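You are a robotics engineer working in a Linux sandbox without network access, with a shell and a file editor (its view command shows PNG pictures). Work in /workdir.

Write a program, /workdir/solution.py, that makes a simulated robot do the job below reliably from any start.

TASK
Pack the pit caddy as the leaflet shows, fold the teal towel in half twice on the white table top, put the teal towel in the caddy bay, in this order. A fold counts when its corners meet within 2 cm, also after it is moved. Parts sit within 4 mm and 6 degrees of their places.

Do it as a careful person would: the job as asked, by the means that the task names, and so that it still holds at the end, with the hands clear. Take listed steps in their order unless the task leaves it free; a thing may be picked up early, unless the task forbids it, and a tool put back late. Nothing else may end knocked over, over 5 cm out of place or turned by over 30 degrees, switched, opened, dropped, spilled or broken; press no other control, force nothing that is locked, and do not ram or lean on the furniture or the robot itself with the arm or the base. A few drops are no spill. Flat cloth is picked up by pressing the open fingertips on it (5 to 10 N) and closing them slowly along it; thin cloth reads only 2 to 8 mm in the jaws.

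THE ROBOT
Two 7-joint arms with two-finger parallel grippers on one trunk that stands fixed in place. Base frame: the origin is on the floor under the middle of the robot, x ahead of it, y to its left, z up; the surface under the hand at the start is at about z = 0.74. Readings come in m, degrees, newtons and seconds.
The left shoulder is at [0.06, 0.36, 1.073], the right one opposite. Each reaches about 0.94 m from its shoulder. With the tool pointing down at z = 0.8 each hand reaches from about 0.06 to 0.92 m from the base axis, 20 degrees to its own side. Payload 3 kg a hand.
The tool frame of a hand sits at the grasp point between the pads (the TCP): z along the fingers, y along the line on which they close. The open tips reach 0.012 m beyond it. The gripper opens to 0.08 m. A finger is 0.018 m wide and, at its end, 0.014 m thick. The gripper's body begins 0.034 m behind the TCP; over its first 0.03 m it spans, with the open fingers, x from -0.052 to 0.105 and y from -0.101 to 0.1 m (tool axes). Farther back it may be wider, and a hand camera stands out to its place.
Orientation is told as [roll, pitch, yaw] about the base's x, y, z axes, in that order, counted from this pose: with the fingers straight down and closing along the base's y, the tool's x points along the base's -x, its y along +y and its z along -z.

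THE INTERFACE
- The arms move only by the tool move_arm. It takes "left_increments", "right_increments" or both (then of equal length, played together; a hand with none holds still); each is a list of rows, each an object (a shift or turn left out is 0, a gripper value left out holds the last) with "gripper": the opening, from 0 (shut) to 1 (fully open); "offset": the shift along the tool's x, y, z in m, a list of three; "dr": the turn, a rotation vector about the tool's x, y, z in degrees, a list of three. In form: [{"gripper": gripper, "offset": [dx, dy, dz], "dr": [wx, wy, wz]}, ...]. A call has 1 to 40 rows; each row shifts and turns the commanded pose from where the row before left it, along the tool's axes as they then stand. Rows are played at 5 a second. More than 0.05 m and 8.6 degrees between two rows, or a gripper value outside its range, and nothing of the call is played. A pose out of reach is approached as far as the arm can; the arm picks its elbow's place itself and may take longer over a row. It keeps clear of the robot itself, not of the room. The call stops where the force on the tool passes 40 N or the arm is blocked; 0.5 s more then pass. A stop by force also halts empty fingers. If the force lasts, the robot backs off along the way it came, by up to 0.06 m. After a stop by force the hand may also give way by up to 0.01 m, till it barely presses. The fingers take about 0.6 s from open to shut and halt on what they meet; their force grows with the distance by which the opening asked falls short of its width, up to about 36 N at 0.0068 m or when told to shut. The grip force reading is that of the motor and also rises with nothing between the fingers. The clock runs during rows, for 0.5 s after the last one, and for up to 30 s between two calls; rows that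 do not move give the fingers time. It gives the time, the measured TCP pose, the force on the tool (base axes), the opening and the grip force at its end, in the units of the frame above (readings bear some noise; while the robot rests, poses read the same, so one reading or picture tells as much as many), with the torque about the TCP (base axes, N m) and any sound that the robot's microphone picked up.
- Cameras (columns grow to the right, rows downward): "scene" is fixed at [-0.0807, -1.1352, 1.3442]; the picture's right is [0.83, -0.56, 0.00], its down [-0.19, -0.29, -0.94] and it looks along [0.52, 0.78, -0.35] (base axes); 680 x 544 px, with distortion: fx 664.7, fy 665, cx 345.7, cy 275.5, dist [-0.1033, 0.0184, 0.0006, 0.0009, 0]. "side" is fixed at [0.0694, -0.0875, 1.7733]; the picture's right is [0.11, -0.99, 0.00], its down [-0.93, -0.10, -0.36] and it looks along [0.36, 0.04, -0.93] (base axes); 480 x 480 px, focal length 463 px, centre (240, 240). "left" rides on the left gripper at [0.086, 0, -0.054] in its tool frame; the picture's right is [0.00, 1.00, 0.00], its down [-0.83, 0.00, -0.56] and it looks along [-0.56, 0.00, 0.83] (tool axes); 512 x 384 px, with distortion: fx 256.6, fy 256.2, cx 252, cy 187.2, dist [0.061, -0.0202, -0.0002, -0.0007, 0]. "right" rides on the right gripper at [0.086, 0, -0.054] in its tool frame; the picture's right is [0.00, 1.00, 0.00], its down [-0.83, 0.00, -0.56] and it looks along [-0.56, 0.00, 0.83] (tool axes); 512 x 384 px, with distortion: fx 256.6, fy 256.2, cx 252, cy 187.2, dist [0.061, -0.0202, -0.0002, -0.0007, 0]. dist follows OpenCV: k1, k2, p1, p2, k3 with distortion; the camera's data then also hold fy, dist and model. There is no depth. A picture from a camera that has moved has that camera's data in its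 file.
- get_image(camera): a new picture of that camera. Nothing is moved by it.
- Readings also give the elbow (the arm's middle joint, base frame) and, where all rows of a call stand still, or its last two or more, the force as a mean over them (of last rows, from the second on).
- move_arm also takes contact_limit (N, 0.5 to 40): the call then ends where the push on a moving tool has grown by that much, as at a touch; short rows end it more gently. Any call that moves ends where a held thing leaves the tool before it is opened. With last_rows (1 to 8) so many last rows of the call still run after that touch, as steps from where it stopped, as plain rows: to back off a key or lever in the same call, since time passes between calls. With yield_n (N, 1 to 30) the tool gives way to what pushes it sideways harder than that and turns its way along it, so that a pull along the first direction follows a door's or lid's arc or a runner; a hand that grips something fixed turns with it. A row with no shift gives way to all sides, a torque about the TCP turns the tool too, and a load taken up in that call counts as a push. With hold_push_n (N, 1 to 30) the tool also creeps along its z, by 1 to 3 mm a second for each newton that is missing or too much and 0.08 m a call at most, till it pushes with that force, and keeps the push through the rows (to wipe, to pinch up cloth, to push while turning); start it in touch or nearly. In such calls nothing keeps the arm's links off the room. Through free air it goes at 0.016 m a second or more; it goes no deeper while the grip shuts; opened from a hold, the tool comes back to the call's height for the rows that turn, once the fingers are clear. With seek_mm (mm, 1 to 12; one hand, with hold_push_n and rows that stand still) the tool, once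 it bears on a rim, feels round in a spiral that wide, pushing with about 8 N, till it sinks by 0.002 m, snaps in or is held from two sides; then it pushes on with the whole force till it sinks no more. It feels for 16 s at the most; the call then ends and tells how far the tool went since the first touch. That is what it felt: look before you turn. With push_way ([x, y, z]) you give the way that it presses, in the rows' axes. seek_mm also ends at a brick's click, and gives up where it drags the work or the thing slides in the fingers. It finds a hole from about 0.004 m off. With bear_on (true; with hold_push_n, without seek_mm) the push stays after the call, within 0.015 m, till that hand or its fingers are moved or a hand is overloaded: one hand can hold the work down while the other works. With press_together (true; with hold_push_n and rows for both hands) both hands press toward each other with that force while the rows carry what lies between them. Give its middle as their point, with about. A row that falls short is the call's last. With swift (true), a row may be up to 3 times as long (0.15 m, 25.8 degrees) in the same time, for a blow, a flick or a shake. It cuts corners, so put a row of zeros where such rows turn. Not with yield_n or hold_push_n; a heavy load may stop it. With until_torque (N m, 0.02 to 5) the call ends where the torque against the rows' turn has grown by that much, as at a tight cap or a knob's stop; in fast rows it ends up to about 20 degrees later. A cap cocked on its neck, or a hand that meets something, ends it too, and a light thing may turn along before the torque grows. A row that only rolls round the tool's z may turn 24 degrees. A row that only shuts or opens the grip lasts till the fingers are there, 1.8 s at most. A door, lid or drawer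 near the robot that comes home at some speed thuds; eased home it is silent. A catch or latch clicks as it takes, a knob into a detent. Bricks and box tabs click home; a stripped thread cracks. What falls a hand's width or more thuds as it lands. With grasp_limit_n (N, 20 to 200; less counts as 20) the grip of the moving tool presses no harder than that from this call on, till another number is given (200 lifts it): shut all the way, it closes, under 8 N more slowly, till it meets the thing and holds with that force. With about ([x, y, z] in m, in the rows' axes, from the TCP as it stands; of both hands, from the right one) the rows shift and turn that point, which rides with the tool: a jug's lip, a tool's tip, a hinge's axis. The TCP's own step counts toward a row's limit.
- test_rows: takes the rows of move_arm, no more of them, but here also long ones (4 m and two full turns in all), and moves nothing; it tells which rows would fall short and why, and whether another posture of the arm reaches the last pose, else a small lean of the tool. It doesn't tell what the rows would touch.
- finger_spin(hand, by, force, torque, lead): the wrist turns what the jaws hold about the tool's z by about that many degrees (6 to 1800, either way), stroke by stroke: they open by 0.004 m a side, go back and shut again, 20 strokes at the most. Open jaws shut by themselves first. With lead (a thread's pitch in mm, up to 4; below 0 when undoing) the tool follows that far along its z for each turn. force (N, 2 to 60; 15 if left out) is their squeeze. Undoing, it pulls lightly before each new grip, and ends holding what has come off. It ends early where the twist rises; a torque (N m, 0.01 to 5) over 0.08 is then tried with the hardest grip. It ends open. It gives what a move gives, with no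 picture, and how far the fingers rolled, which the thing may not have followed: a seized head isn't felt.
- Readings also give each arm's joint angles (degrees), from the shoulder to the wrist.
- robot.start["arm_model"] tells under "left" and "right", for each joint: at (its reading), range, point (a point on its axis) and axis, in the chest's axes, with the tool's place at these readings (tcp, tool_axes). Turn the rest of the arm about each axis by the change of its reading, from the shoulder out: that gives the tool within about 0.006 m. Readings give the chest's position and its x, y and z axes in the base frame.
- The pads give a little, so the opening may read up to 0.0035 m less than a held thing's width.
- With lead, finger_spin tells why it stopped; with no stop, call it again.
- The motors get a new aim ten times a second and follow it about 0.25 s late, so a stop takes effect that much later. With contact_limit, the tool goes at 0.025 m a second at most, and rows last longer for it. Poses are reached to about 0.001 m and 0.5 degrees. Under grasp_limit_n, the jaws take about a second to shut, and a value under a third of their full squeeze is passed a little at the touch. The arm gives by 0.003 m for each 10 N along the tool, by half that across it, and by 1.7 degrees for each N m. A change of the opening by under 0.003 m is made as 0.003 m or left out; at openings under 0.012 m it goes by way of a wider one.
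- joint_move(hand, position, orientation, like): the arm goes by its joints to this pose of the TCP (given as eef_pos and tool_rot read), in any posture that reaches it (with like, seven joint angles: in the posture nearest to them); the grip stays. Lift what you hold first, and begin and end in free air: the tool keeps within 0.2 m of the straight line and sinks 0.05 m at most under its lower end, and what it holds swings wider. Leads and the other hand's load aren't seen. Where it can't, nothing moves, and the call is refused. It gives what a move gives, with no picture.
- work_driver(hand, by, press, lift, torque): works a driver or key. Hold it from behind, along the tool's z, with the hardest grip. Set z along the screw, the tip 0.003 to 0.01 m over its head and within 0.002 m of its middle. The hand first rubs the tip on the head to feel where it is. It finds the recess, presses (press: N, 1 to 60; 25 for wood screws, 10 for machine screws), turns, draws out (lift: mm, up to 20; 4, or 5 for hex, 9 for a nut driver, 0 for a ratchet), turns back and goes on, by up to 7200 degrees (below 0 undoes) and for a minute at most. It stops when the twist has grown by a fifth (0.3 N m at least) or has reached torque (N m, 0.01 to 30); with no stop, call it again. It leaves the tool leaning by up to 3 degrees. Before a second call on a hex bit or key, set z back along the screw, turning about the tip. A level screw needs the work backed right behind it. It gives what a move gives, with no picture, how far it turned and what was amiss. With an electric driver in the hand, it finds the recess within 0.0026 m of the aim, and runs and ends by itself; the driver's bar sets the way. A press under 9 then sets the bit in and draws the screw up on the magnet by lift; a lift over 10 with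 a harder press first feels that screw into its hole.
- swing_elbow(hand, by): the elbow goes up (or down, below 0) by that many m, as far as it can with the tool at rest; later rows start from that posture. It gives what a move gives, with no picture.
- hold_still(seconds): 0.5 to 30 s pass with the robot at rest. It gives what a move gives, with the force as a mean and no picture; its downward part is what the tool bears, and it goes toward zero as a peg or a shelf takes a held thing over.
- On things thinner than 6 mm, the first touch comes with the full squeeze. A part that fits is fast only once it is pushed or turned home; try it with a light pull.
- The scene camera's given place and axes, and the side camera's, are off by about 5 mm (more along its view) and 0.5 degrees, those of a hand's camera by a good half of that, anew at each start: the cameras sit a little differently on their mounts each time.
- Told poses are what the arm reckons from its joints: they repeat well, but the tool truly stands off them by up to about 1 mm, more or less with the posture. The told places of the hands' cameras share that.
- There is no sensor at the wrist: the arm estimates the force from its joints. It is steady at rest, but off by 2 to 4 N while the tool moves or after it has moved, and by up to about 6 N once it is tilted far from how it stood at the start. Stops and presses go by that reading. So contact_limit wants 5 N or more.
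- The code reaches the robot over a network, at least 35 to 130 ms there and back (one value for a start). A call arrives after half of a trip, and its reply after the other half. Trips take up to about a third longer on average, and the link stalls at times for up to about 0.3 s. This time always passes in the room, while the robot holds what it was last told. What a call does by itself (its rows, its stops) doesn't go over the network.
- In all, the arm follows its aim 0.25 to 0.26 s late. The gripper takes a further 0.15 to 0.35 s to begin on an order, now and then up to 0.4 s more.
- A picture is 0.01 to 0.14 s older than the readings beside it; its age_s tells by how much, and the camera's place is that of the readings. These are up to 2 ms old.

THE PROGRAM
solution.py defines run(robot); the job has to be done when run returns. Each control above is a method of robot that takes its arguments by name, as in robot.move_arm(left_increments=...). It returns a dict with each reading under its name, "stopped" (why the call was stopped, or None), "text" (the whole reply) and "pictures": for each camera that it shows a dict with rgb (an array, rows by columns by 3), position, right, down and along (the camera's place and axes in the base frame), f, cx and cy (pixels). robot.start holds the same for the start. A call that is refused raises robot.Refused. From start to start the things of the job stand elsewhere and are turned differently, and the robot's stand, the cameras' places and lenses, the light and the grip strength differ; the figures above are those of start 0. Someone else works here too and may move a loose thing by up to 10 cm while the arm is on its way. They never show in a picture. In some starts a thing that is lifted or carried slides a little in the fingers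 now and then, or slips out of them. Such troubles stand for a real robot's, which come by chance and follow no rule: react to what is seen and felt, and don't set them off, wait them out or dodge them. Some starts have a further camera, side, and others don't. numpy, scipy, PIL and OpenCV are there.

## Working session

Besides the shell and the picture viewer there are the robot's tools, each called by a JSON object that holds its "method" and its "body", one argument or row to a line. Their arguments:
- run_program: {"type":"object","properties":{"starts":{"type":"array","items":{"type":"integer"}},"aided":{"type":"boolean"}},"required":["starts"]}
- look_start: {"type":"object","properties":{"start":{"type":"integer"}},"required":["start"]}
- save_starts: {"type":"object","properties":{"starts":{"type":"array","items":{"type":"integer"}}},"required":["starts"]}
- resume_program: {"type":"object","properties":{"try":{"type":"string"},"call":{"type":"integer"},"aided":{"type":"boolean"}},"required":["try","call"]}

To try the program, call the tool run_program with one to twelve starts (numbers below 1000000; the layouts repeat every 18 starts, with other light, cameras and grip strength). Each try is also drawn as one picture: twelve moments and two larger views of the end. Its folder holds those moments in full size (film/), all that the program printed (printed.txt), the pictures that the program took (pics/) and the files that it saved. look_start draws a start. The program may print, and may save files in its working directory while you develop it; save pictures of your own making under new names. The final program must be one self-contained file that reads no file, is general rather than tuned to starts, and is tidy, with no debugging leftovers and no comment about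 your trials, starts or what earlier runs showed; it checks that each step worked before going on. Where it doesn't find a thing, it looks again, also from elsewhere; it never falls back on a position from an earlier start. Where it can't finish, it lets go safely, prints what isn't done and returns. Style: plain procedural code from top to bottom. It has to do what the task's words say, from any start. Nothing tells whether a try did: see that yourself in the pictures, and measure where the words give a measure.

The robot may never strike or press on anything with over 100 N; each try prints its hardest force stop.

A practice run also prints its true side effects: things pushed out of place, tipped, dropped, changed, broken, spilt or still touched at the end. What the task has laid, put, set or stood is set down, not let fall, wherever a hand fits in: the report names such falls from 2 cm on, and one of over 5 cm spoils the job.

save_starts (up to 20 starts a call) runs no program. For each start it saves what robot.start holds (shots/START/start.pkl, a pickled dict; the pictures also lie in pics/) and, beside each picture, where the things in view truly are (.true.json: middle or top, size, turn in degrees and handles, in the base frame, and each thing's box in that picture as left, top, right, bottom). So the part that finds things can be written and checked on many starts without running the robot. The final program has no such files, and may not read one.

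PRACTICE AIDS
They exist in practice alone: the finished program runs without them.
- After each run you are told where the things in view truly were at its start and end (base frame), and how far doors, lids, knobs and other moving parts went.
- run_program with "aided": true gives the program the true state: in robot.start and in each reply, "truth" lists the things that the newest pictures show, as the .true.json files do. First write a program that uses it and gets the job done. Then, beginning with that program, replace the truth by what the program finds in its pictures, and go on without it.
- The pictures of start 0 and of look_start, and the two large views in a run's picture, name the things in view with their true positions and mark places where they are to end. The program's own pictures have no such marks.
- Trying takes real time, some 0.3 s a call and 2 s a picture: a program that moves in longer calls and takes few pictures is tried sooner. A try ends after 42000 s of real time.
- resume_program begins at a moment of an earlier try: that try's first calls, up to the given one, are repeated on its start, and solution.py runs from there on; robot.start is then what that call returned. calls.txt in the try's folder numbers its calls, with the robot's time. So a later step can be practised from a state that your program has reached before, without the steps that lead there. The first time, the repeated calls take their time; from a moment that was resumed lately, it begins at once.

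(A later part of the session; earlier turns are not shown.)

```bash
cd /workdir; cat src/i_towel.py
```

```text
# ---------------------------------------------------------------- handling the towel

NIP_OPENING, NIP_PUSH, FINGERTIP = 0.045, 5.5, np.array([0.018, 0.014, 0.012])
FLAP = 0.038  # A hem is scooped up with one fingertip beside it and the other one this far in.
NIP_PITCHES = (-15, 12)
MOST_ASKEW = 105  # The line between the hands may turn this far before the arms cross.


def fingertips_down(spot, yaw, pitch):
    """The poses at which the lowest line of the fingertips lies on the table, midway over the spot."""
    spot, yaw, pitch = np.asarray(spot, float), np.asarray(yaw, float), np.asarray(pitch, float)
    edge, (cos, sin) = np.sign(pitch) * FINGERTIP[0] / 2, np.moveaxis(direction(pitch), -1, 0)
    place = spot - direction(yaw) * (edge * cos - FINGERTIP[2] * sin)[..., None]
    height = state["table"] + FINGERTIP[2] * cos + edge * sin
    return np.stack(np.broadcast_arrays(place[..., 0], place[..., 1], height, 0.0, pitch, yaw), -1)


def abreast(goals, starts=None):
    """Ways to the goals on which two hands swing round each other, so that neither crosses the other's place."""
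    ways = {hand: segment((starts or state["aim"])[hand], goal, 5) for hand, goal in goals.items()}
    if len(goals) == 2:
        middles, gaps = (ways["left"] + ways["right"])[:, :2] / 2, (ways["left"] - ways["right"])[[0, -1], :2]
        halves = direction(90 + segment(*wrap(heading(gaps) - 90), 5)) * segment(*length(gaps), 5)[:, None] / 2
        for hand in goals:
            ways[hand][:, :2] = middles + SIDE[hand] * halves
    return {hand: way[1:] for hand, way in ways.items()}


def corner_nips(hand, corner, facing):
    """Poses for pinching a corner, with the hand facing about that way.

    A flat corner is scooped up from outside. Where the cloth lies in folds, the fingers close across
    the tip, so that they catch nothing else.
    """
    if corner["flat"]:
        closings = heading(corner["inward"]) + np.array([-44, 0, 44]) * (1 if corner["square"] else 0.6)
        spots = corner["tip"] + 0.017 * corner["inward"] + direction(closings) * (FLAP - NIP_OPENING / 2 - 0.012)
    else:
        closings = heading(corner["inward"]) + np.array([65, 90, 115])
        spots = np.tile(corner["tip"] + 0.026 * corner["inward"], (3, 1))
    yaws = wrist_yaw(hand, spots, facing + wrap(closings - 90 - facing, 180))[0]
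    return np.vstack([fingertips_down(spots, yaws, pitch) for pitch in NIP_PITCHES])


def cramped(hand, spots):
    """From 0 to 1, how near these spots are to the shoulder, where the arm presses less gently."""
    return ramp(length(spots[..., :2] - SHOULDERS[hand][:2]), 0.53, 0.35)


def can_nip(hand, pose):
    return pose[0] > state["front"] + 0.03 and length(pose[:2] - SHOULDERS[hand][:2]) > 0.34


def make_way(robot, hands):
    """Takes the other hand to its resting place if only one is to work."""
    if len(hands) == 1:
        hop(robot, {OTHER[hand]: rest_pose(OTHER[hand]) for hand in hands}, opening=0.08)


def free_hands(poses, cloud, opening=NIP_OPENING, margin=0.012):
    return all(clearance(raised(pose, 0.003), opening, cloud) > margin for pose in poses)


def nip(robot, poses, inward=None):
    """Presses the open fingertips on the cloth, pinches it up and takes them off the table.

    Given the way from a hem into the cloth, the inner finger stays put and the outer one goes the whole way.
    """
    def rise(by):
        move(robot, {hand: [raised(state["aim"][hand], by)] for hand in poses})

    def rows(hand):
        width = state["width"][hand]
        count = int(np.ceil(width / 0.005 - 0.1))
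        slide = 0 if inward is None else np.sign(tool_axes(poses[hand])[:2, 1] @ inward) * width / count / 2
        closing = [{"gripper": float(opening / 0.08), "offset": [0, float(slide), 0]}
                   for opening in np.linspace(width, 0, count + 1)[1:]]
        return [{}] * 3 + closing + [{}]

    if move(robot, {hand: [raised(pose, 0.03)] for hand, pose in poses.items()}, step=0.03):
        return False
    trust_readings(*poses)
    if move(robot, {hand: [raised(pose, 0.005)] for hand, pose in poses.items()}, contact_limit=8) == "out of reach":
        return False
    down = unit(sum(-UP @ tool_axes(pose) for pose in poses.values()))
    reply = robot.move_arm(**{hand + "_increments": rows(hand) for hand in poses},
                           hold_push_n=NIP_PUSH, push_way=down.tolist(), grasp_limit_n=200)
    note(reply, exact=poses)
    if reply["stopped"]:
        rise(0.002)
        note(robot.move_arm(**{hand + "_increments": [{"gripper": 0.0}] for hand in poses}))
    rise(0.006)
    return all(map(has_cloth, poses))


def has_cloth(hand, layers=1):
    """Whether at least so many layers of cloth lie between the fingers."""
    return {1: 0.0007, 4: 0.003}[layers] < state["width"][hand] < 0.03


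def leave_cloth(robot, hands, opening=0.06):
    if hands:
        note(robot.move_arm(**{hand + "_increments": [{"gripper": opening / 0.08}] for hand in hands}))
        move(robot, {hand: [raised(state["aim"][hand], 0.06)] for hand in hands}, step=0.02)


def take_cloth(robot, poses):
    """Pinches the cloth with each hand at its pose; lets go again unless all of them get hold of it."""
    for hand, pose in poses.items():
        for _ in range(3):
            if nip(robot, {hand: pose}):
                break
            leave_cloth(robot, [hand], NIP_OPENING)
        else:
            leave_cloth(robot, list(poses))
            return False
    return True


def pair_merit(outline, first, second):
    """How much it promises to lift the towel by these two corners.

    The ends of a long side are best. A short side helps too, but not twice running.
    """
    gap = second["tip"] - first["tip"]
    aimed = [ramp(abs(abs(wrap(heading(way) - heading(corner["inward"]))) - 45), 30, 14)
             for corner, way in ((first, gap), (second, -gap)) if corner["square"]]
    straight = max(edge_between(outline, first, second), edge_between(outline, second, first))
    short = 0.0 if 0.17 < state["spacing"] < TOWEL_SHORT else 0.7
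    side = np.interp(length(gap), [0.12, 0.21, 0.29, 0.33, 0.4, 0.42], [0, short, short, 1, 1, 0])
    return np.interp(length(gap), [0.1, 0.4], [0.08, 0.22]) + side * (0.6 * min(aimed, default=0) + 0.4 * straight)


def inner_spots(outline, corner):
    """Spots on the towel, from near this corner to its middle."""
    spots = segment(corner["tip"], outline.mean(axis=0), 6)[1:]
    return [spot for spot in spots if cv2.pointPolygonTest(np.float32(outline), spot.tolist(), False) > 0]


def ground_at(spot):
    """How far over the table cloth lies here."""
    return CADDY_FLOOR * (np.abs(caddy_spots(spot)) < CADDY_HALF).all()


def plan_lift(robot, outline, corners):
    """Chooses two corners to lift the towel by, or else one, or else any spot; returns each hand's corner and pose.

    A little chance is mixed in, so that a choice that leads nowhere isn't made over and over.
    """
    plans, cloud = [], obstacles()
    corners = [(corner, corner["score"] * state["dice"].uniform(0.75, 1.25)) for corner in corners[:7]]
    for (left, left_score), (right, right_score) in permutations(corners, 2):
        gap = left["tip"] - right["tip"]
        if length(gap) > 0.12 and abs(wrap(heading(gap) - 90)) < MOST_ASKEW:
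            facings, picks = {"left": heading(-gap), "right": heading(gap)}, dict(zip(HANDS, (left, right)))
            poses = {hand: corner_nips(hand, picks[hand], facings[hand])[order]
                     for hand, order in zip(HANDS, lattice(range(6), range(6)).T)}
            loads = effort({hand: np.stack([poses[hand], raised(poses[hand], 0.12)], 1) for hand in HANDS}, apart=0.11)
            square = sum(direction(2 * (poses[hand][:, 5] - facings[hand]))[:, 0] for hand in HANDS)
            ease = 0.8 + 0.1 * square - 0.2 * sum(cramped(hand, poses[hand]) for hand in HANDS)
            merits = left_score * right_score * pair_merit(outline, left, right) * ease
            plans += [(merits[k], loads[k], picks, {hand: poses[hand][k] for hand in HANDS}) for k in range(len(loads))]
    for hand, (corner, score), facing in product(HANDS, corners, (-90, 90)):
        plans += [(0.02 * score, effort({hand: np.array([pose, raised(pose, 0.12)])}), {hand: corner}, {hand: pose})
                  for pose in corner_nips(hand, corner, facing)]
    for hand, spot, yaw in product(HANDS, inner_spots(outline, corners[0][0]), range(-90, 91, 45)):
        pose = raised(fingertips_down(spot, state["caddy"][2] + yaw, NIP_PITCHES[1]), ground_at(spot))
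        plans.append((0.001 - 0.003 * length(spot - corners[0][0]["tip"]), effort({hand: pose[None]}), {}, {hand: pose}))
    tests = Counter()
    for _, load, picks, poses in sorted(plans, key=lambda plan: -plan[0] * (1 - 0.35 * plan[1])):
        handy = load < 1 and all(can_nip(hand, pose) for hand, pose in poses.items())
        if handy and tests[len(poses)] < 12 and free_hands(poses.values(), cloud):
            tests[len(poses)] += 1
            make_way(robot, poses)
            if can_approach(robot, poses):
                return picks, poses
    return {}, {}


def approach(poses, height=0.26):
    """The ways on which the hands, from high over the table, come to hover over these poses."""
    ways = abreast({hand: at_height(pose, height) for hand, pose in poses.items()})
    return {hand: np.array([*ways[hand], raised(pose, 0.12)]) for hand, pose in poses.items()}


def can_approach(robot, poses, height=0.26):
    ways = approach(poses, height)
    return effort(ways) < 1.15 and in_reach(robot, {hand: [*ways[hand], raised(poses[hand], 0.003)] for hand in poses})


# Hanging cloth is laid along a course: how far the hands have travelled, and how high the fingertips are.
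# A frame tells where: the place at which the hands' middle ends, the heading square to the line between
# the hands, and the lead, which is 1 if they travel along that heading and -1 if against it.

def travel(frames):
    return direction(frames[..., 2]) * frames[..., 3:]


def free_frames(headings, leads, depth, width):
    """The frames in which cloth of this size lands on the bare table, with a cost for lack of room."""
    x, y = state["walls"] - ROOM
    frames = lattice(span(x - 0.14, x + 0.31, 0.025), span(y - 0.66, y - 0.16, 0.025), headings, leads)
    rim = lattice(np.linspace(-depth, 0.04, 5), np.linspace(-width / 2, width / 2, 5))
    ahead = travel(frames)[:, None]
    room = room_at(frames[:, None, :2] + ahead * rim[:, :1] + left_of(ahead) * rim[:, 1:]).min(axis=1)
    return frames[room > 0.01], 4 * np.maximum(0.08 - room[room > 0.01], 0)


def lay_ways(frames, pitches, spacing, course):
    ahead, ways = travel(frames)[:, None], {}
    for hand, pitch in pitches.items():
        spots = (frames[:, None, :2] + ahead * (course[:, :1] - course[-1, 0])
                 + left_of(direction(frames[:, 2:3])) * SIDE[hand] * spacing / 2)
        yaw = wrist_yaw(hand, frames, frames[:, 2] - 90 * SIDE[hand])[0]
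        ways[hand] = fingertips_down(spots, yaw[:, None], pitch) + course[:, 1:] * np.eye(6)[2]
        ways[hand][..., :2] = spots
    return ways


def rate_lays(frames, costs, hands, spacing, course, tilts=(NIP_PITCHES, NIP_PITCHES), apart=0.09):
    """The frames that the arms can manage, each with its cost and the hands' ways."""
    lays = []
    for pitches in lattice(*tilts[:len(hands)]) if len(frames) else ():
        ways = lay_ways(frames, dict(zip(hands, pitches)), spacing, course)
        idle = {hand: np.broadcast_to(state["aim"][hand], (len(frames), len(course), 6)) for hand in HANDS}
        loads = effort({**idle, **ways}, apart)
        lays += [(costs[k] + max(loads[k], 0.3) - 0.002 * sum(pitches), frames[k],
                  {hand: ways[hand][k] for hand in ways}) for k in np.flatnonzero(loads < 1.1)]
    return lays


def reach_lay(robot, lays):
    """Takes the hanging cloth to the start of the best lay that is free and in reach; returns the ways on, or None."""
    cloud, tried = obstacles(), []
    for _, frame, ways in sorted(lays, key=lambda lay: lay[0])[:1500]:
        if len(tried) > 14 or any(length((frame - other) * [1, 1, 0.003, 1]) < 0.04 for other in tried):
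            continue
        if all(free_hands(way[:0:-1], cloud) for way in ways.values()):
            tried.append(frame)
            lead_in = abreast({hand: way[0] for hand, way in ways.items()})
            if (effort(lead_in) < max(effort(ways), 0.95) + 0.2
                    and in_reach(robot, {hand: [*lead_in[hand], *way[1:]] for hand, way in ways.items()})):
                state.update(way=travel(frame), towel=frame[:2].copy(), released=[way[-1, :2] for way in ways.values()])
                return None if move(robot, lead_in, step=0.02) else {hand: way[1:] for hand, way in ways.items()}
    return None


def give_up(robot):
    """Lowers whatever cloth the hands hold to the table and leaves it there."""
    hands = [hand for hand in HANDS if has_cloth(hand)]
    for height in np.arange(0.03, SAFE_HEIGHT, 0.03) if hands else ():
        lowered = {hand: [at_height(state["aim"][hand], height)] for hand in hands}
        if all(free_hands(way, obstacles()) for way in lowered.values()):
            move(robot, lowered, step=0.02)
            state["towel"] = np.mean([state["aim"][hand][:2] for hand in hands], axis=0)
            break
    leave_cloth(robot, hands)
    state.update(folds=0, way=None)


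def lift(robot, hands, height):
    """Lifts the cloth gently; False if a hand has lost it."""
    move(robot, {hand: [at_height(state["aim"][hand], height)] for hand in hands}, step=0.018)
    return all(has_cloth(hand) for hand in hands)


def pull_taut(robot, widest):
    """Moves the hands apart till the cloth between them is straight; returns their distance."""
    def apart(by, **options):
        way = np.r_[unit((state["aim"]["left"] - state["aim"]["right"])[:2]), 0, 0, 0, 0]
        move(robot, {hand: [state["aim"][hand] + way * SIDE[hand] * by / 2] for hand in HANDS}, **options)

    def spacing():
        return length((state["pose"]["left"] - state["pose"]["right"])[:2])

    apart(widest - spacing(), step=0.0035, contact_limit=5)
    apart(-0.008)
    return spacing()


def hang_out(robot, hands):
    """Holds the towel up over the middle of the free table; returns the hands that still have it and their distance."""
    if not lift(robot, hands, 0.2 if len(hands) == 2 else 0.36):
        return go_on_alone(robot, hands)
    gap = length((state["aim"]["left"] - state["aim"]["right"])[:2])
    half, height = (gap / 2 - 0.005, 0.4) if len(hands) == 2 else (0.05, 0.48)
    middle = np.array([0.48, state["walls"][1] - ROOM[1] - 0.42, state["table"] + height, 0, -15, 0])
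    move(robot, abreast({hand: middle + SIDE[hand] * np.array([0, half, 0, 0, 0, -90]) for hand in hands}), step=0.03)
    spacing = pull_taut(robot, 0.46) if len(hands) == 2 and all(map(has_cloth, hands)) else 0.0
    return (hands, spacing) if all(map(has_cloth, hands)) else go_on_alone(robot, hands)


def go_on_alone(robot, hands):
    """Takes a hand that has lost the towel out of the way, and hangs the towel from the other one."""
    for hand in filter(has_cloth, hands):
        make_way(robot, [hand])
        return hang_out(robot, [hand])
    return [], 0.0


def lift_towel(robot, outline, corners):
    """Lifts the towel by two corners, or else by one, and lets it hang.

    Returns the hands that hold it, their distance, and to which side of them the hem hangs out:
    from -2 to 2, with 1 for each flat corner whose flap points ahead.
    """
    picks, poses = plan_lift(robot, outline, corners)
    state["folds"] = 0
    if not poses or move(robot, approach(poses), opening=NIP_OPENING) or not take_cloth(robot, poses):
        return [], 0.0, 0.0
    hands, spacing = hang_out(robot, list(poses))
    state["spacing"] = spacing
    return hands, spacing, -sum(SIDE[hand] * np.sign(picks[hand]["inward"] @ direction(poses[hand][5] + 90))
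                                for hand in hands if picks and picks[hand]["flat"])


def pair_effort(first, second):
    """How hard it would be to pinch cloth at both of these places at once; from about 1 on it can't be done."""
    things, efforts = cKDTree(obstacles()), []
    for spots, pitches in product(((first, second), (second, first)), lattice(NIP_PITCHES, NIP_PITCHES)):
        poses = {hand: fingertips_down(spot, wrist_yaw(hand, spot, heading(other - spot))[0], pitch)[:, None]
                 for hand, spot, other, pitch in zip(HANDS, spots, spots[::-1], pitches)}
        troubles = [effort(poses, apart=0.11), (np.abs(wrap(heading(spots[0] - spots[1]) - 90)) - 65) / (MOST_ASKEW - 65)]
        for hand, spot in zip(HANDS, spots):
            room = things.query(arm_points(hand, poses[hand])[:, 0, -3:], distance_upper_bound=0.1)[0].min(axis=1)
            troubles += [(0.1 - room) / 0.05, (0.07 - room_at(spot)) / 0.05, cramped(hand, spot)]
        efforts.append(np.max(troubles, axis=0) + 0.004 * sum(pitches - NIP_PITCHES[0]))
    return np.min(efforts, axis=0)


def flat_lays(hands, spacing, flaps, hang, share):
    """The ways of laying the hanging towel out, rated also by how well it can be taken next."""
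    course = np.array([[0, hang + 0.015], [0, hang - 0.004], [0.3 * hang * share, 0.83 * hang],
                       [(hang + 0.035) * share, 0.012 if abs(flaps) == 2 else 0.03]])
    headings = np.arange(-60, 61, 10) if spacing else np.arange(-180, 180, 15)
    frames, costs = free_frames(headings, [-1, 1], course[-1, 0], max(spacing + 0.05, 0.2))
    lays = rate_lays(frames, costs + 0.3 * (frames[:, 3] * flaps < 0), hands, spacing, course)
    frames = np.reshape([frame for _, frame, _ in lays], (-1, 4))
    held, back, aside = frames[:, :2], -hang * travel(frames), spacing / 2 * left_of(travel(frames))
    if spacing > TOWEL_SHORT:
        later = np.average([pair_effort(held + part * back + aside, held + part * back - aside) for part in (0.45, 1)],
                           axis=0, weights=[3, 1])
    else:
        later = np.min([pair_effort(held + side * aside, held + side * aside + back) for side in (-1, 1)], axis=0)
    return [(cost + 2 * max(load, 0.3), *rest) for (cost, *rest), load in zip(lays, later)]


def lay_flat(robot, hands, spacing, flaps):
    """Lays the hanging towel out on the table."""
    hang = np.interp(spacing, [0, 0.1, 0.26, 0.33], [0.42, 0.35, TOWEL_LONG - FLAP, TOWEL_SHORT - FLAP])
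    for share in (1.0, 0.85, 0.6):
        ways = reach_lay(robot, flat_lays(hands, spacing, flaps, hang, share))
        if ways and not move(robot, ways, step=0.014):
            state["towel"] -= state["way"] * hang / 2
            return leave_cloth(robot, hands)
    give_up(robot)
```

```bash
cd /workdir; cat src/h_towel_see.py src/c_move.py
```

```text
# ---------------------------------------------------------------- seeing the towel

TOWEL_LONG, TOWEL_SHORT = 0.389, 0.275
OUTLINE_GAP = 0.002


def plan_view(views, name, low, high, gap, height=0.002):
    """A layer as seen from above on a level: one map for each view, NaN where it doesn't show."""
    xs, ys = np.arange(low[0], high[0], gap), np.arange(low[1], high[1], gap)
    cells = lattice(xs, ys, [state["table"] + height])
    return np.array([sample(layer(view, name), project(view, cells)).reshape(len(xs), len(ys)) for view in views])


def towel_outline(views, low, high, gap=0.001, height=0.002):
    """The outline of the teal patch that the views agree on, counterclockwise; or None."""
    teal = np.nan_to_num(np.fmin.reduce(plan_view(views, "teal", low, high, gap, height)))
    teal = cv2.morphologyEx(cv2.GaussianBlur(teal, (0, 0), 0.8), cv2.MORPH_CLOSE, np.ones((5, 5), np.uint8))
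    patches, _ = cv2.findContours(np.uint8(teal > 0.45), cv2.RETR_EXTERNAL, cv2.CHAIN_APPROX_NONE)
    patch = max(patches, key=cv2.contourArea, default=None)
    if patch is None or cv2.contourArea(patch) * gap ** 2 < 0.001:
        return None
    line = ndimage.gaussian_filter1d(patch[:, 0, ::-1] * gap + np.asarray(low)[:2], 1.5, axis=0, mode="wrap")
    line = line[::int(np.sign(area_of(line)))]
    along = np.r_[0, np.cumsum(length(np.diff(line, axis=0)))]
    return np.c_[tuple(np.interp(np.arange(0, along[-1], OUTLINE_GAP), along, line[:, k]) for k in (0, 1))]


def area_of(outline):
    return np.sum(outline[:, 0] * np.roll(outline[:, 1], -1) - outline[:, 1] * np.roll(outline[:, 0], -1)) / 2


def left_of(way):
    return np.asarray(way)[..., ::-1] * [-1, 1]


def straight_run(points):
    """The line along which these points set out: a point on it, its way, and how far they keep to it."""
    for count in range(8, min(len(points), 30), 2):
        middle = points[2:count].mean(axis=0)
        way = unit((points[2:count] - middle).T @ np.arange(count - 2))
        if count > 8 and np.abs((points[2:count] - middle) @ left_of(way)).max() > 0.0015:
            break
        run = middle, way, count * OUTLINE_GAP
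    return run


def flatness(views, tip, inward):
    """How evenly the cloth is shaded behind a corner, from 0 (in folds) to 1 (flat)."""
    reach, aside = lattice(span(0.012, 0.065, 0.003), span(-25, 25, 5)).T
    points = np.c_[tip + reach[:, None] * direction(heading(inward) + aside), 0 * reach + state["table"] + 0.002]
    shades = [np.log(sample(cv2.GaussianBlur(layer(view, "bright"), (0, 0), 1), project(view, points)) + 0.001)
              for view in views]
    return ramp(np.mean([shade.std() for shade in shades if np.isfinite(shade).all()] or 1), 0.12, 0.06)


def corners_of(outline, views):
    """The outline's pointed places, those first that look most like a corner of the towel."""
    sharp, pointed = (wrap(heading(np.roll(outline, -reach, axis=0) - outline)
                           - heading(outline - np.roll(outline, reach, axis=0))) for reach in (8, 20))
    corners = []
    for index in np.flatnonzero((sharp > 25) & (sharp == ndimage.maximum_filter1d(sharp, 21, mode="wrap"))):
        onward = np.roll(outline, -index, axis=0)
        (a, way_a, run_a), (b, way_b, run_b) = straight_run(onward), straight_run(np.roll(onward[::-1], 1, axis=0))
        angle = (heading(way_b) - heading(way_a)) % 360
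        tip = a + way_a * np.linalg.lstsq(np.c_[way_a, -way_b], b - a, rcond=None)[0][0]
        inward = direction(heading(way_a) + angle / 2)
        square = (np.exp(-((angle - 92) / 18) ** 2) * ramp(length(outline - tip).min(), 0.008, 0.004)
                  * (0.4 + 0.3 * ramp(run_a, 0.016, 0.05) + 0.3 * ramp(run_b, 0.016, 0.05)))
        if square < 0.25:
            tip, inward = onward[0], left_of(unit(onward[12] - onward[-12]))
        even = flatness(views, tip, inward)
        score = max(square * (0.35 + 0.65 * even), 0.08 + 0.17 * ramp(pointed[index], 30, 120))
        puckered = any(length(tip - spot) < 0.07 for spot in state["released"])
        on_fold = state["folds"] and (tip - outline.mean(axis=0)) @ state["way"] > 0.02
        corners.append({"tip": tip, "inward": inward, "square": square > 0.25, "flat": even > 0.4 and state["folds"] < 2,
                        "index": index, "score": score * (0.1 if on_fold else 0.6 if puckered else 1.0)})
    return sorted(corners, key=lambda corner: -corner["score"])


def edge_between(outline, first, second):
    """How straight the outline runs from one corner to the other, from 0 to 1."""
    stretch = np.roll(outline, -first["index"], axis=0)[:(second["index"] - first["index"]) % len(outline)]
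    off = (stretch - first["tip"]) @ left_of(unit(second["tip"] - first["tip"]))
    return ramp(np.abs(off).max(), 0.035, 0.012)


def rectangle_of(outline):
    """The four corners of the outline's straight sides, counterclockwise from a long side; and its worst stray."""
    corners = cv2.boxPoints(cv2.minAreaRect(np.float32(outline))).astype(float)
    corners = corners[::int(np.sign(area_of(corners)))]
    if length(corners[1] - corners[0]) < length(corners[2] - corners[1]):
        corners = np.roll(corners, 1, axis=0)
    for _ in range(3):
        normals = left_of(unit(np.roll(corners, -1, axis=0) - corners))
        off = dot(outline[:, None] - corners, normals)
        side = off.argmin(axis=1)
        lines = [cv2.fitLine(np.float32(outline[side == k] * 1000), cv2.DIST_HUBER, 0, 0.01, 0.01).ravel()
                 for k in range(4) if np.sum(side == k) > 5]
        if len(lines) < 4:
            break
        corners = np.array([a[2:] + a[:2] * np.linalg.lstsq(np.c_[a[:2], -b[:2]], b[2:] - a[2:], rcond=None)[0][0]
                            for a, b in zip(np.roll(lines, 1, axis=0), lines)], float) / 1000
    missing = length(outline[:, None] - corners).min(axis=0).max()
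    return corners, max(np.abs(off.min(axis=1)).max(), missing * 0.7)


def clean_edge(outline, way):
    """The two corners of a long side of the towel that lies flat to beyond the middle, counterclockwise; or None.

    A hem that was held may be tucked under a little, so only the side that trailed along this way counts,
    unless the towel shows its full width.
    """
    corners = rectangle_of(outline)[0]
    for first, second in (corners[:2], corners[2:]):
        ahead = unit(second - first)
        along, depth = (outline - first) @ ahead, (outline - first) @ left_of(ahead)
        flanks = [along[(depth > 0.02) & (depth < TOWEL_SHORT / 2 + 0.025) & (side * (along - TOWEL_LONG / 2) > 0)]
                  for side in (-1, 1)]
        if min(map(len, flanks)) < 50 or max(map(np.ptp, flanks)) > 0.02:
            continue
        start, end = map(np.median, flanks)
        base = depth[(depth < 0.1) & (along > start + 0.025) & (along < end - 0.025)]
        trailed = way is not None and left_of(ahead) @ way > 0.7
        tucked = TOWEL_SHORT - np.median(depth[depth > 0.19].tolist() or 0)
        ends = first + start * ahead, first + end * ahead
        if (abs(end - start - TOWEL_LONG) < 0.018 and len(base) and np.abs(base).max() < 0.011
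                and all(length(outline - corner).min() < 0.013 for corner in ends)
                and -0.02 < tucked < (0.068 if trailed else 0.008)):
            return ends
    return None


def loop_of(outline, way, along, across, ragged):
    """The middle and the outward way of the folded side that led along this way; None unless the fold is neat.

    Neat is a rectangle of about this size along that side and across it. If the corners of the
    layers don't meet, one layer stands out and the rectangle is too large or too ragged.
    """
    corners, stray = rectangle_of(outline)
    sides = np.roll(corners, -1, axis=0) - corners
    lead = (-left_of(unit(sides)) @ way).argmax()
    excess = length(np.roll(sides, -lead, axis=0)) - [along, across] * 2
    if stray > ragged or excess.max() > 0.010 or excess.min() < -0.021:
        return None
    outward = unit(-left_of(sides[lead] - sides[lead - 2]))
    return corners.mean(axis=0) + outward * ((corners[lead] + sides[lead] / 2 - corners.mean(axis=0)) @ outward), outward


def edge_near(view, spot, outward):
    """The towel's edge where it is expected at this spot, as seen from near; None if it isn't there."""
    steps = np.arange(-0.025, 0.0251, 0.0005)
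    spots = spot + steps[:, None, None] * outward + span(-0.015, 0.015, 0.003)[:, None] * left_of(outward)
    points = np.dstack([spots, np.full(spots.shape[:2], state["table"] + 0.003)])
    teal = np.nan_to_num(sample(layer(view, "teal"), project(view, points))) > 0.45
    if teal[:20].mean() < 0.7 or teal[-20:].mean() > 0.3:
        return None
    return spot + outward * np.median(steps[-1 - teal[::-1].argmax(axis=0)])


def work_area():
    """The low and high corner of the part of the table where the towel is looked for."""
    x, y = state["walls"] - ROOM
    return np.array([state.get("front", x - 0.30), y - 0.95]), np.array([x + 0.48, y + 0.2])


def centre_of(outline):
    return (outline.min(axis=0) + outline.max(axis=0)) / 2


def front_edge(views):
    """Where the white table top begins."""
    x, y = state["walls"] - ROOM
    white = np.nan_to_num(plan_view(views, "white", [x - 0.3, y - 0.65], [x, y - 0.2], 0.002)).max(axis=0)
    return x - 0.294 + 0.002 * np.flatnonzero(white.mean(axis=1) < 0.3).max(initial=0)


def chart_table(robot):
    """Notes where the towel and the other heap of cloth lie, and how much room each spot of the table has."""
    x, y = state["walls"] - ROOM
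    spots = (("right", 0.0, -0.88, 20), ("right", 0.1, -0.5, 5), ("left", 0.0, -0.3, 20))
    views = [look_from(robot, hand, np.array([x + ahead, y + aside, state["table"] + 0.36, 0, pitch, 0]))
             for hand, ahead, aside, pitch in spots]
    state.setdefault("front", front_edge(views))
    low, high = work_area()
    outline = towel_outline(views, low, high)
    if outline is None:
        raise Unfinished("the towel was not found")
    state["towel"] = centre_of(outline)
    cells = lattice(np.arange(low[0], high[0], 0.01), np.arange(low[1], high[1], 0.01), [state["table"]])
    state["heaps"] = {"shirt": heap_cloud(views, "yellow", cells[cells[:, 1] < y - 0.25], 0.14)}
    bare = np.nan_to_num([plan_view(views, name, low, high, 0.01) for name in ("white", "teal")]).max(axis=(0, 1))
    bare = ndimage.binary_closing(np.pad(bare > 0.4, 2), iterations=2)
    to_rim = ndimage.distance_transform_edt(bare)[2:-2, 2:-2] * 0.01 - 0.02
    to_things = cKDTree(obstacles()[:, :2]).query(cells[:, :2])[0].reshape(to_rim.shape)
    state["room"] = np.minimum(2 * to_rim, to_things)


def room_at(spots):
    return np.nan_to_num(sample(state["room"].T, (spots[..., :2] - work_area()[0]) / 0.01))


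def stand_back(robot):
    """Takes the hands up and away from each other, and raises the elbows."""
    aims = state["aim"]
    apart = min(aims["left"][1] - aims["right"][1] - 0.34, 0)
    ways = {hand: [np.r_[aims[hand][0], aims[hand][1] + share * apart * (hand == "right"),
                         max(aims[hand][2], state["table"] + height), aims[hand][3:]]
                   for share, height in ((0.3, 0.16), (1, SAFE_HEIGHT))] for hand in HANDS}
    if move(robot, ways):
        for hand in HANDS[::-1] * 2:
            go(robot, hand, ways[hand][1], step=0.02)
    for hand in HANDS:
        note(robot.swing_elbow(hand=hand, by=0.2))
    unwind(robot)


def see_towel(robot):
    """Looks at the towel from two sides; returns its outline and its likely corners."""
    def vantage():
        return np.clip(state["towel"], [0.45, -0.4], [0.6, 0.15])

    for _ in range(3):
        stand_back(robot)
        x, y = vantage()
        poses = {hand: np.array([x - 0.09 * side, y + 0.145 * side, state["table"] + 0.36, 0, -3, -90 * side])
                 for hand, side in SIDE.items()}
        if move(robot, abreast(poses), opening=0.08):
            park(robot)
        views = [look(robot, hand) for hand in HANDS]
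        outline = towel_outline(views, *work_area())
        if outline is None:
            chart_table(robot)
            continue
        state["towel"] = centre_of(outline)
        if abs(vantage()[1] - y) < max(0.26 - np.ptp(outline[:, 1]) / 2, 0.035):
            break
    if outline is None:
        raise Unfinished("the towel was not found")
    return outline, corners_of(outline, views)


# ---------------------------------------------------------------- moving

def note(reply, exact=()):
    """Keeps the readings, and from them the estimate of each hand's commanded pose."""
    state["reply"] = reply
    for hand in HANDS:
        pose = np.array(list(reply[hand + "_eef_pos"]) + list(reply[hand + "_tool_rot"]), float)
        aim = state["aim"].get(hand, pose)
        pose[3:] = aim[3:] + wrap(pose[3:] - aim[3:])
        error = pose - aim
        near = np.linalg.norm(error[:3]) < 0.002 and np.abs(error[3:]).max() < 0.8
        state["aim"][hand] = aim + error * (0.25 if near and hand not in exact else 1.0)
        state["pose"][hand] = pose
        state["width"][hand] = reply[hand + "_gripper_width"]


def rows_through(poses):
    """The rows that lead from the first pose through the others."""
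    rows = []
    for a, b in zip(poses, poses[1:]):
        axes = tool_axes(a)
        twist = Rotation.from_matrix(axes.T @ tool_axes(b)).as_rotvec(degrees=True)
        rows.append({"offset": (axes.T @ (b[:3] - a[:3])).tolist(), "dr": twist.tolist()})
    return rows


def fine_paths(ways, step, swing):
    """Each hand's waypoints cut into equally many steps, from its commanded pose on."""
    paths = {hand: [state["aim"][hand]] for hand in ways}
    for goals in zip(*ways.values()):
        gaps = [np.asarray(goal, float) - paths[hand][-1] for hand, goal in zip(ways, goals)]
        count = max(max(np.linalg.norm(gap[:3]) / step, np.hypot(abs(gap[3]) + abs(gap[5]), gap[4]) / swing)
                    for gap in gaps)
        for hand, goal in zip(ways, goals):
            paths[hand] += list(segment(paths[hand][-1], goal, max(int(np.ceil(count)), 1) + 1)[1:])
    return paths


def mind_elbow(robot, hand):
    """Raises an elbow that has swung outward, away from the wall beside the robot."""
    astray = np.array(state["reply"][hand + "_elbow"]) - arm_points(hand, state["pose"][hand])[0]
    if SIDE[hand] * astray[1] > 0.07:
        note(robot.swing_elbow(hand=hand, by=0.2))


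def move(robot, ways, step=0.04, opening=None, **options):
    """Moves hands through their waypoints together; returns why it stopped, or None."""
    paths, batch = fine_paths(ways, step, 7.5), 10 if step >= 0.02 else 40
    for first in range(0, len(next(iter(paths.values()))) - 1, batch):
        rows = {}
        for hand, path in paths.items():
            stretch = path[first:first + batch + 1]
            rows[hand + "_increments"] = rows_through(stretch)
            if opening is not None:
                rows[hand + "_increments"][0]["gripper"] = float(np.clip(opening / 0.08, 0, 1))
            state["aim"][hand] = stretch[-1]
        reply = robot.move_arm(**rows, **options)
        note(reply, exact=ways if reply["stopped"] else ())
        for hand in ways if step > 0.01 and not options else ():
            mind_elbow(robot, hand)
        if reply["stopped"] or "out of reach" in reply["text"]:
            return reply["stopped"] or "out of reach"
    return None


def go(robot, hand, *poses, **options):
    return move(robot, {hand: poses}, **options)


def trust_readings(*hands):
    """Counts the next move from the measured pose, which takes out the arm's steady error."""
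    for hand in hands:
        state["aim"][hand] = state["pose"][hand].copy()


def set_jaws(robot, hand, opening, **options):
    note(robot.move_arm(**{hand + "_increments": [{"gripper": float(np.clip(opening / 0.08, 0, 1))}]}, **options))
    return state["width"][hand]


def in_reach(robot, ways):
    """Whether the arms can follow these waypoints from where they are."""
    paths = fine_paths(ways, 1.0, 45.0)
    try:
        reply = robot.test_rows(**{hand + "_increments": rows_through(path) for hand, path in paths.items()})
    except robot.Refused:
        return False
    return "fall short" not in reply["text"]


def at_height(pose, height):
    return np.r_[pose[:2], state["table"] + height, pose[3:]]


def raised(pose, by):
    return np.asarray(pose, float) + [0, 0, by, 0, 0, 0]


SHOULDERS = {"left": np.array([0.06, 0.36, 1.073]), "right": np.array([0.06, -0.36, 1.073])}
SIDE = {"left": 1.0, "right": -1.0}


def wrist_yaw(hand, place, yaw):
    """The yaw as the wrist can reach it at this place, and how many degrees it has to spare."""
    middle = heading(np.asarray(place)[..., :2] - SHOULDERS[hand][:2]) - 45.0 * SIDE[hand]
    off = wrap(yaw - middle)
    return middle + off, 164.0 - np.abs(off)


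def strain(hand, poses):
    """How awkward poses are for the arm, from 0 (easy) to 1 and more (not to be used)."""
    fingers = tool_axes(poses)[..., 2]
    wrist = poses[..., :3] - 0.207 * fingers - SHOULDERS[hand]
    stretch = length(wrist)
    bend = 10 + 100 * stretch - np.degrees(np.arcsin(dot(fingers[..., :2], unit(wrist[..., :2]))))
    return np.max([0 * stretch, (stretch - 0.68) / 0.11, (0.42 - stretch) / 0.12, (40 - bend) / 20,
                   (60 - wrist_yaw(hand, poses, poses[..., 5])[1]) / 45], axis=0)


ARM_RADII = np.array([0.08, 0.08, 0.08, 0.08, 0.075, 0.06, 0.05, 0.035, 0.035, 0.025])


def arm_points(hand, poses):
    """Points along an arm whose elbow is up, from the elbow to the hand's camera."""
    across, along, fingers = np.moveaxis(tool_axes(poses), -1, 0)
    flange = poses[..., :3] - 0.207 * fingers - SHOULDERS[hand]
    wrist = flange - 0.088 * unit(flange - dot(flange, fingers)[..., None] * fingers)
    reach, line = length(wrist)[..., None], unit(wrist)
    out = (0.327 ** 2 - 0.393 ** 2 + reach ** 2) / (2 * reach)
    elbow = out * line + np.sqrt(np.maximum(0.327 ** 2 - out ** 2, 0)) * unit(UP - line[..., 2:] * line)
    palm = flange + 0.13 * fingers
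    points = [*np.linspace(elbow, wrist, 5), flange, flange + 0.07 * fingers,
              palm + 0.07 * along, palm - 0.07 * along, palm + 0.09 * across]
    return np.stack(points, -2) + SHOULDERS[hand]


def effort(ways, apart=0.09):
    """The worst strain along the hands' ways; it counts too if the arms aren't this far apart."""
    worst = [strain(hand, poses) for hand, poses in ways.items()]
    if len(ways) == 2:
        left, right = (arm_points(hand, ways[hand]) for hand in HANDS)
        gaps = length(left[..., None, :] - right[..., None, :, :]) - ARM_RADII - ARM_RADII[:, None]
        worst.append((apart - gaps.min(axis=(-2, -1))) / 0.08)
    return np.max(worst, axis=(0, -1))


def hand_blocks(opening):
    """The hand as boxes in its tool frame: low corners and high corners."""
    half = opening / 2
    blocks = [([-0.020, -0.102, -0.055], [0.020, 0.102, -0.034]),
              ([-0.030, -0.103, -0.125], [0.030, 0.103, -0.055]),
              ([-0.052, -0.030, -0.090], [-0.030, 0.030, -0.050]),
              ([0.072, -0.016, -0.082], [0.108, 0.016, -0.043]),
              ([0.030, -0.007, -0.105], [0.060, 0.007, -0.079]),
              ([0.060, -0.007, -0.090], [0.080, 0.007, -0.069]),
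              ([-0.060, -0.090, -0.170], [0.060, 0.090, -0.125]),
              ([-0.075, -0.075, -0.290], [0.075, 0.075, -0.170])]
    for thick, top, bottom in ((0.015, -0.008, 0.012), (0.019, -0.014, -0.008), (0.023, -0.02, -0.014),
                               (0.027, -0.034, -0.02)):
        blocks.append(([-0.010, half, top], [0.010, half + thick, bottom]))
        blocks.append(([-0.010, -half - thick, top], [0.010, -half, bottom]))
    return np.array(blocks, np.float32).transpose(1, 0, 2)


def clearance(pose, opening, cloud):
    """The least distance from the hand at this pose to the cloud's points; 0 at the table or a wall."""
    axes = tool_axes(pose)
    low, high = hand_blocks(opening)
    middles, sizes = pose[:3] + (low + high) / 2 @ axes.T, (high - low) / 2 @ np.abs(axes.T)
    if (middles - sizes)[:, 2].min() < state["table"] + 0.001 or ((middles + sizes)[:, :2] > state["walls"]).any():
        return 0.0
    local = ((cloud - pose[:3]) @ axes).astype(np.float32)
    local = local[(np.abs(local[:, :2]).max(axis=1) < 0.14) & (local[:, 2] < 0.045)]
    if not len(local):
        return 0.03
    outside = np.maximum(np.maximum(low - local[:, None], local[:, None] - high), 0)
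    return min(0.03, float(np.sqrt((outside ** 2).sum(axis=2).min())))
```

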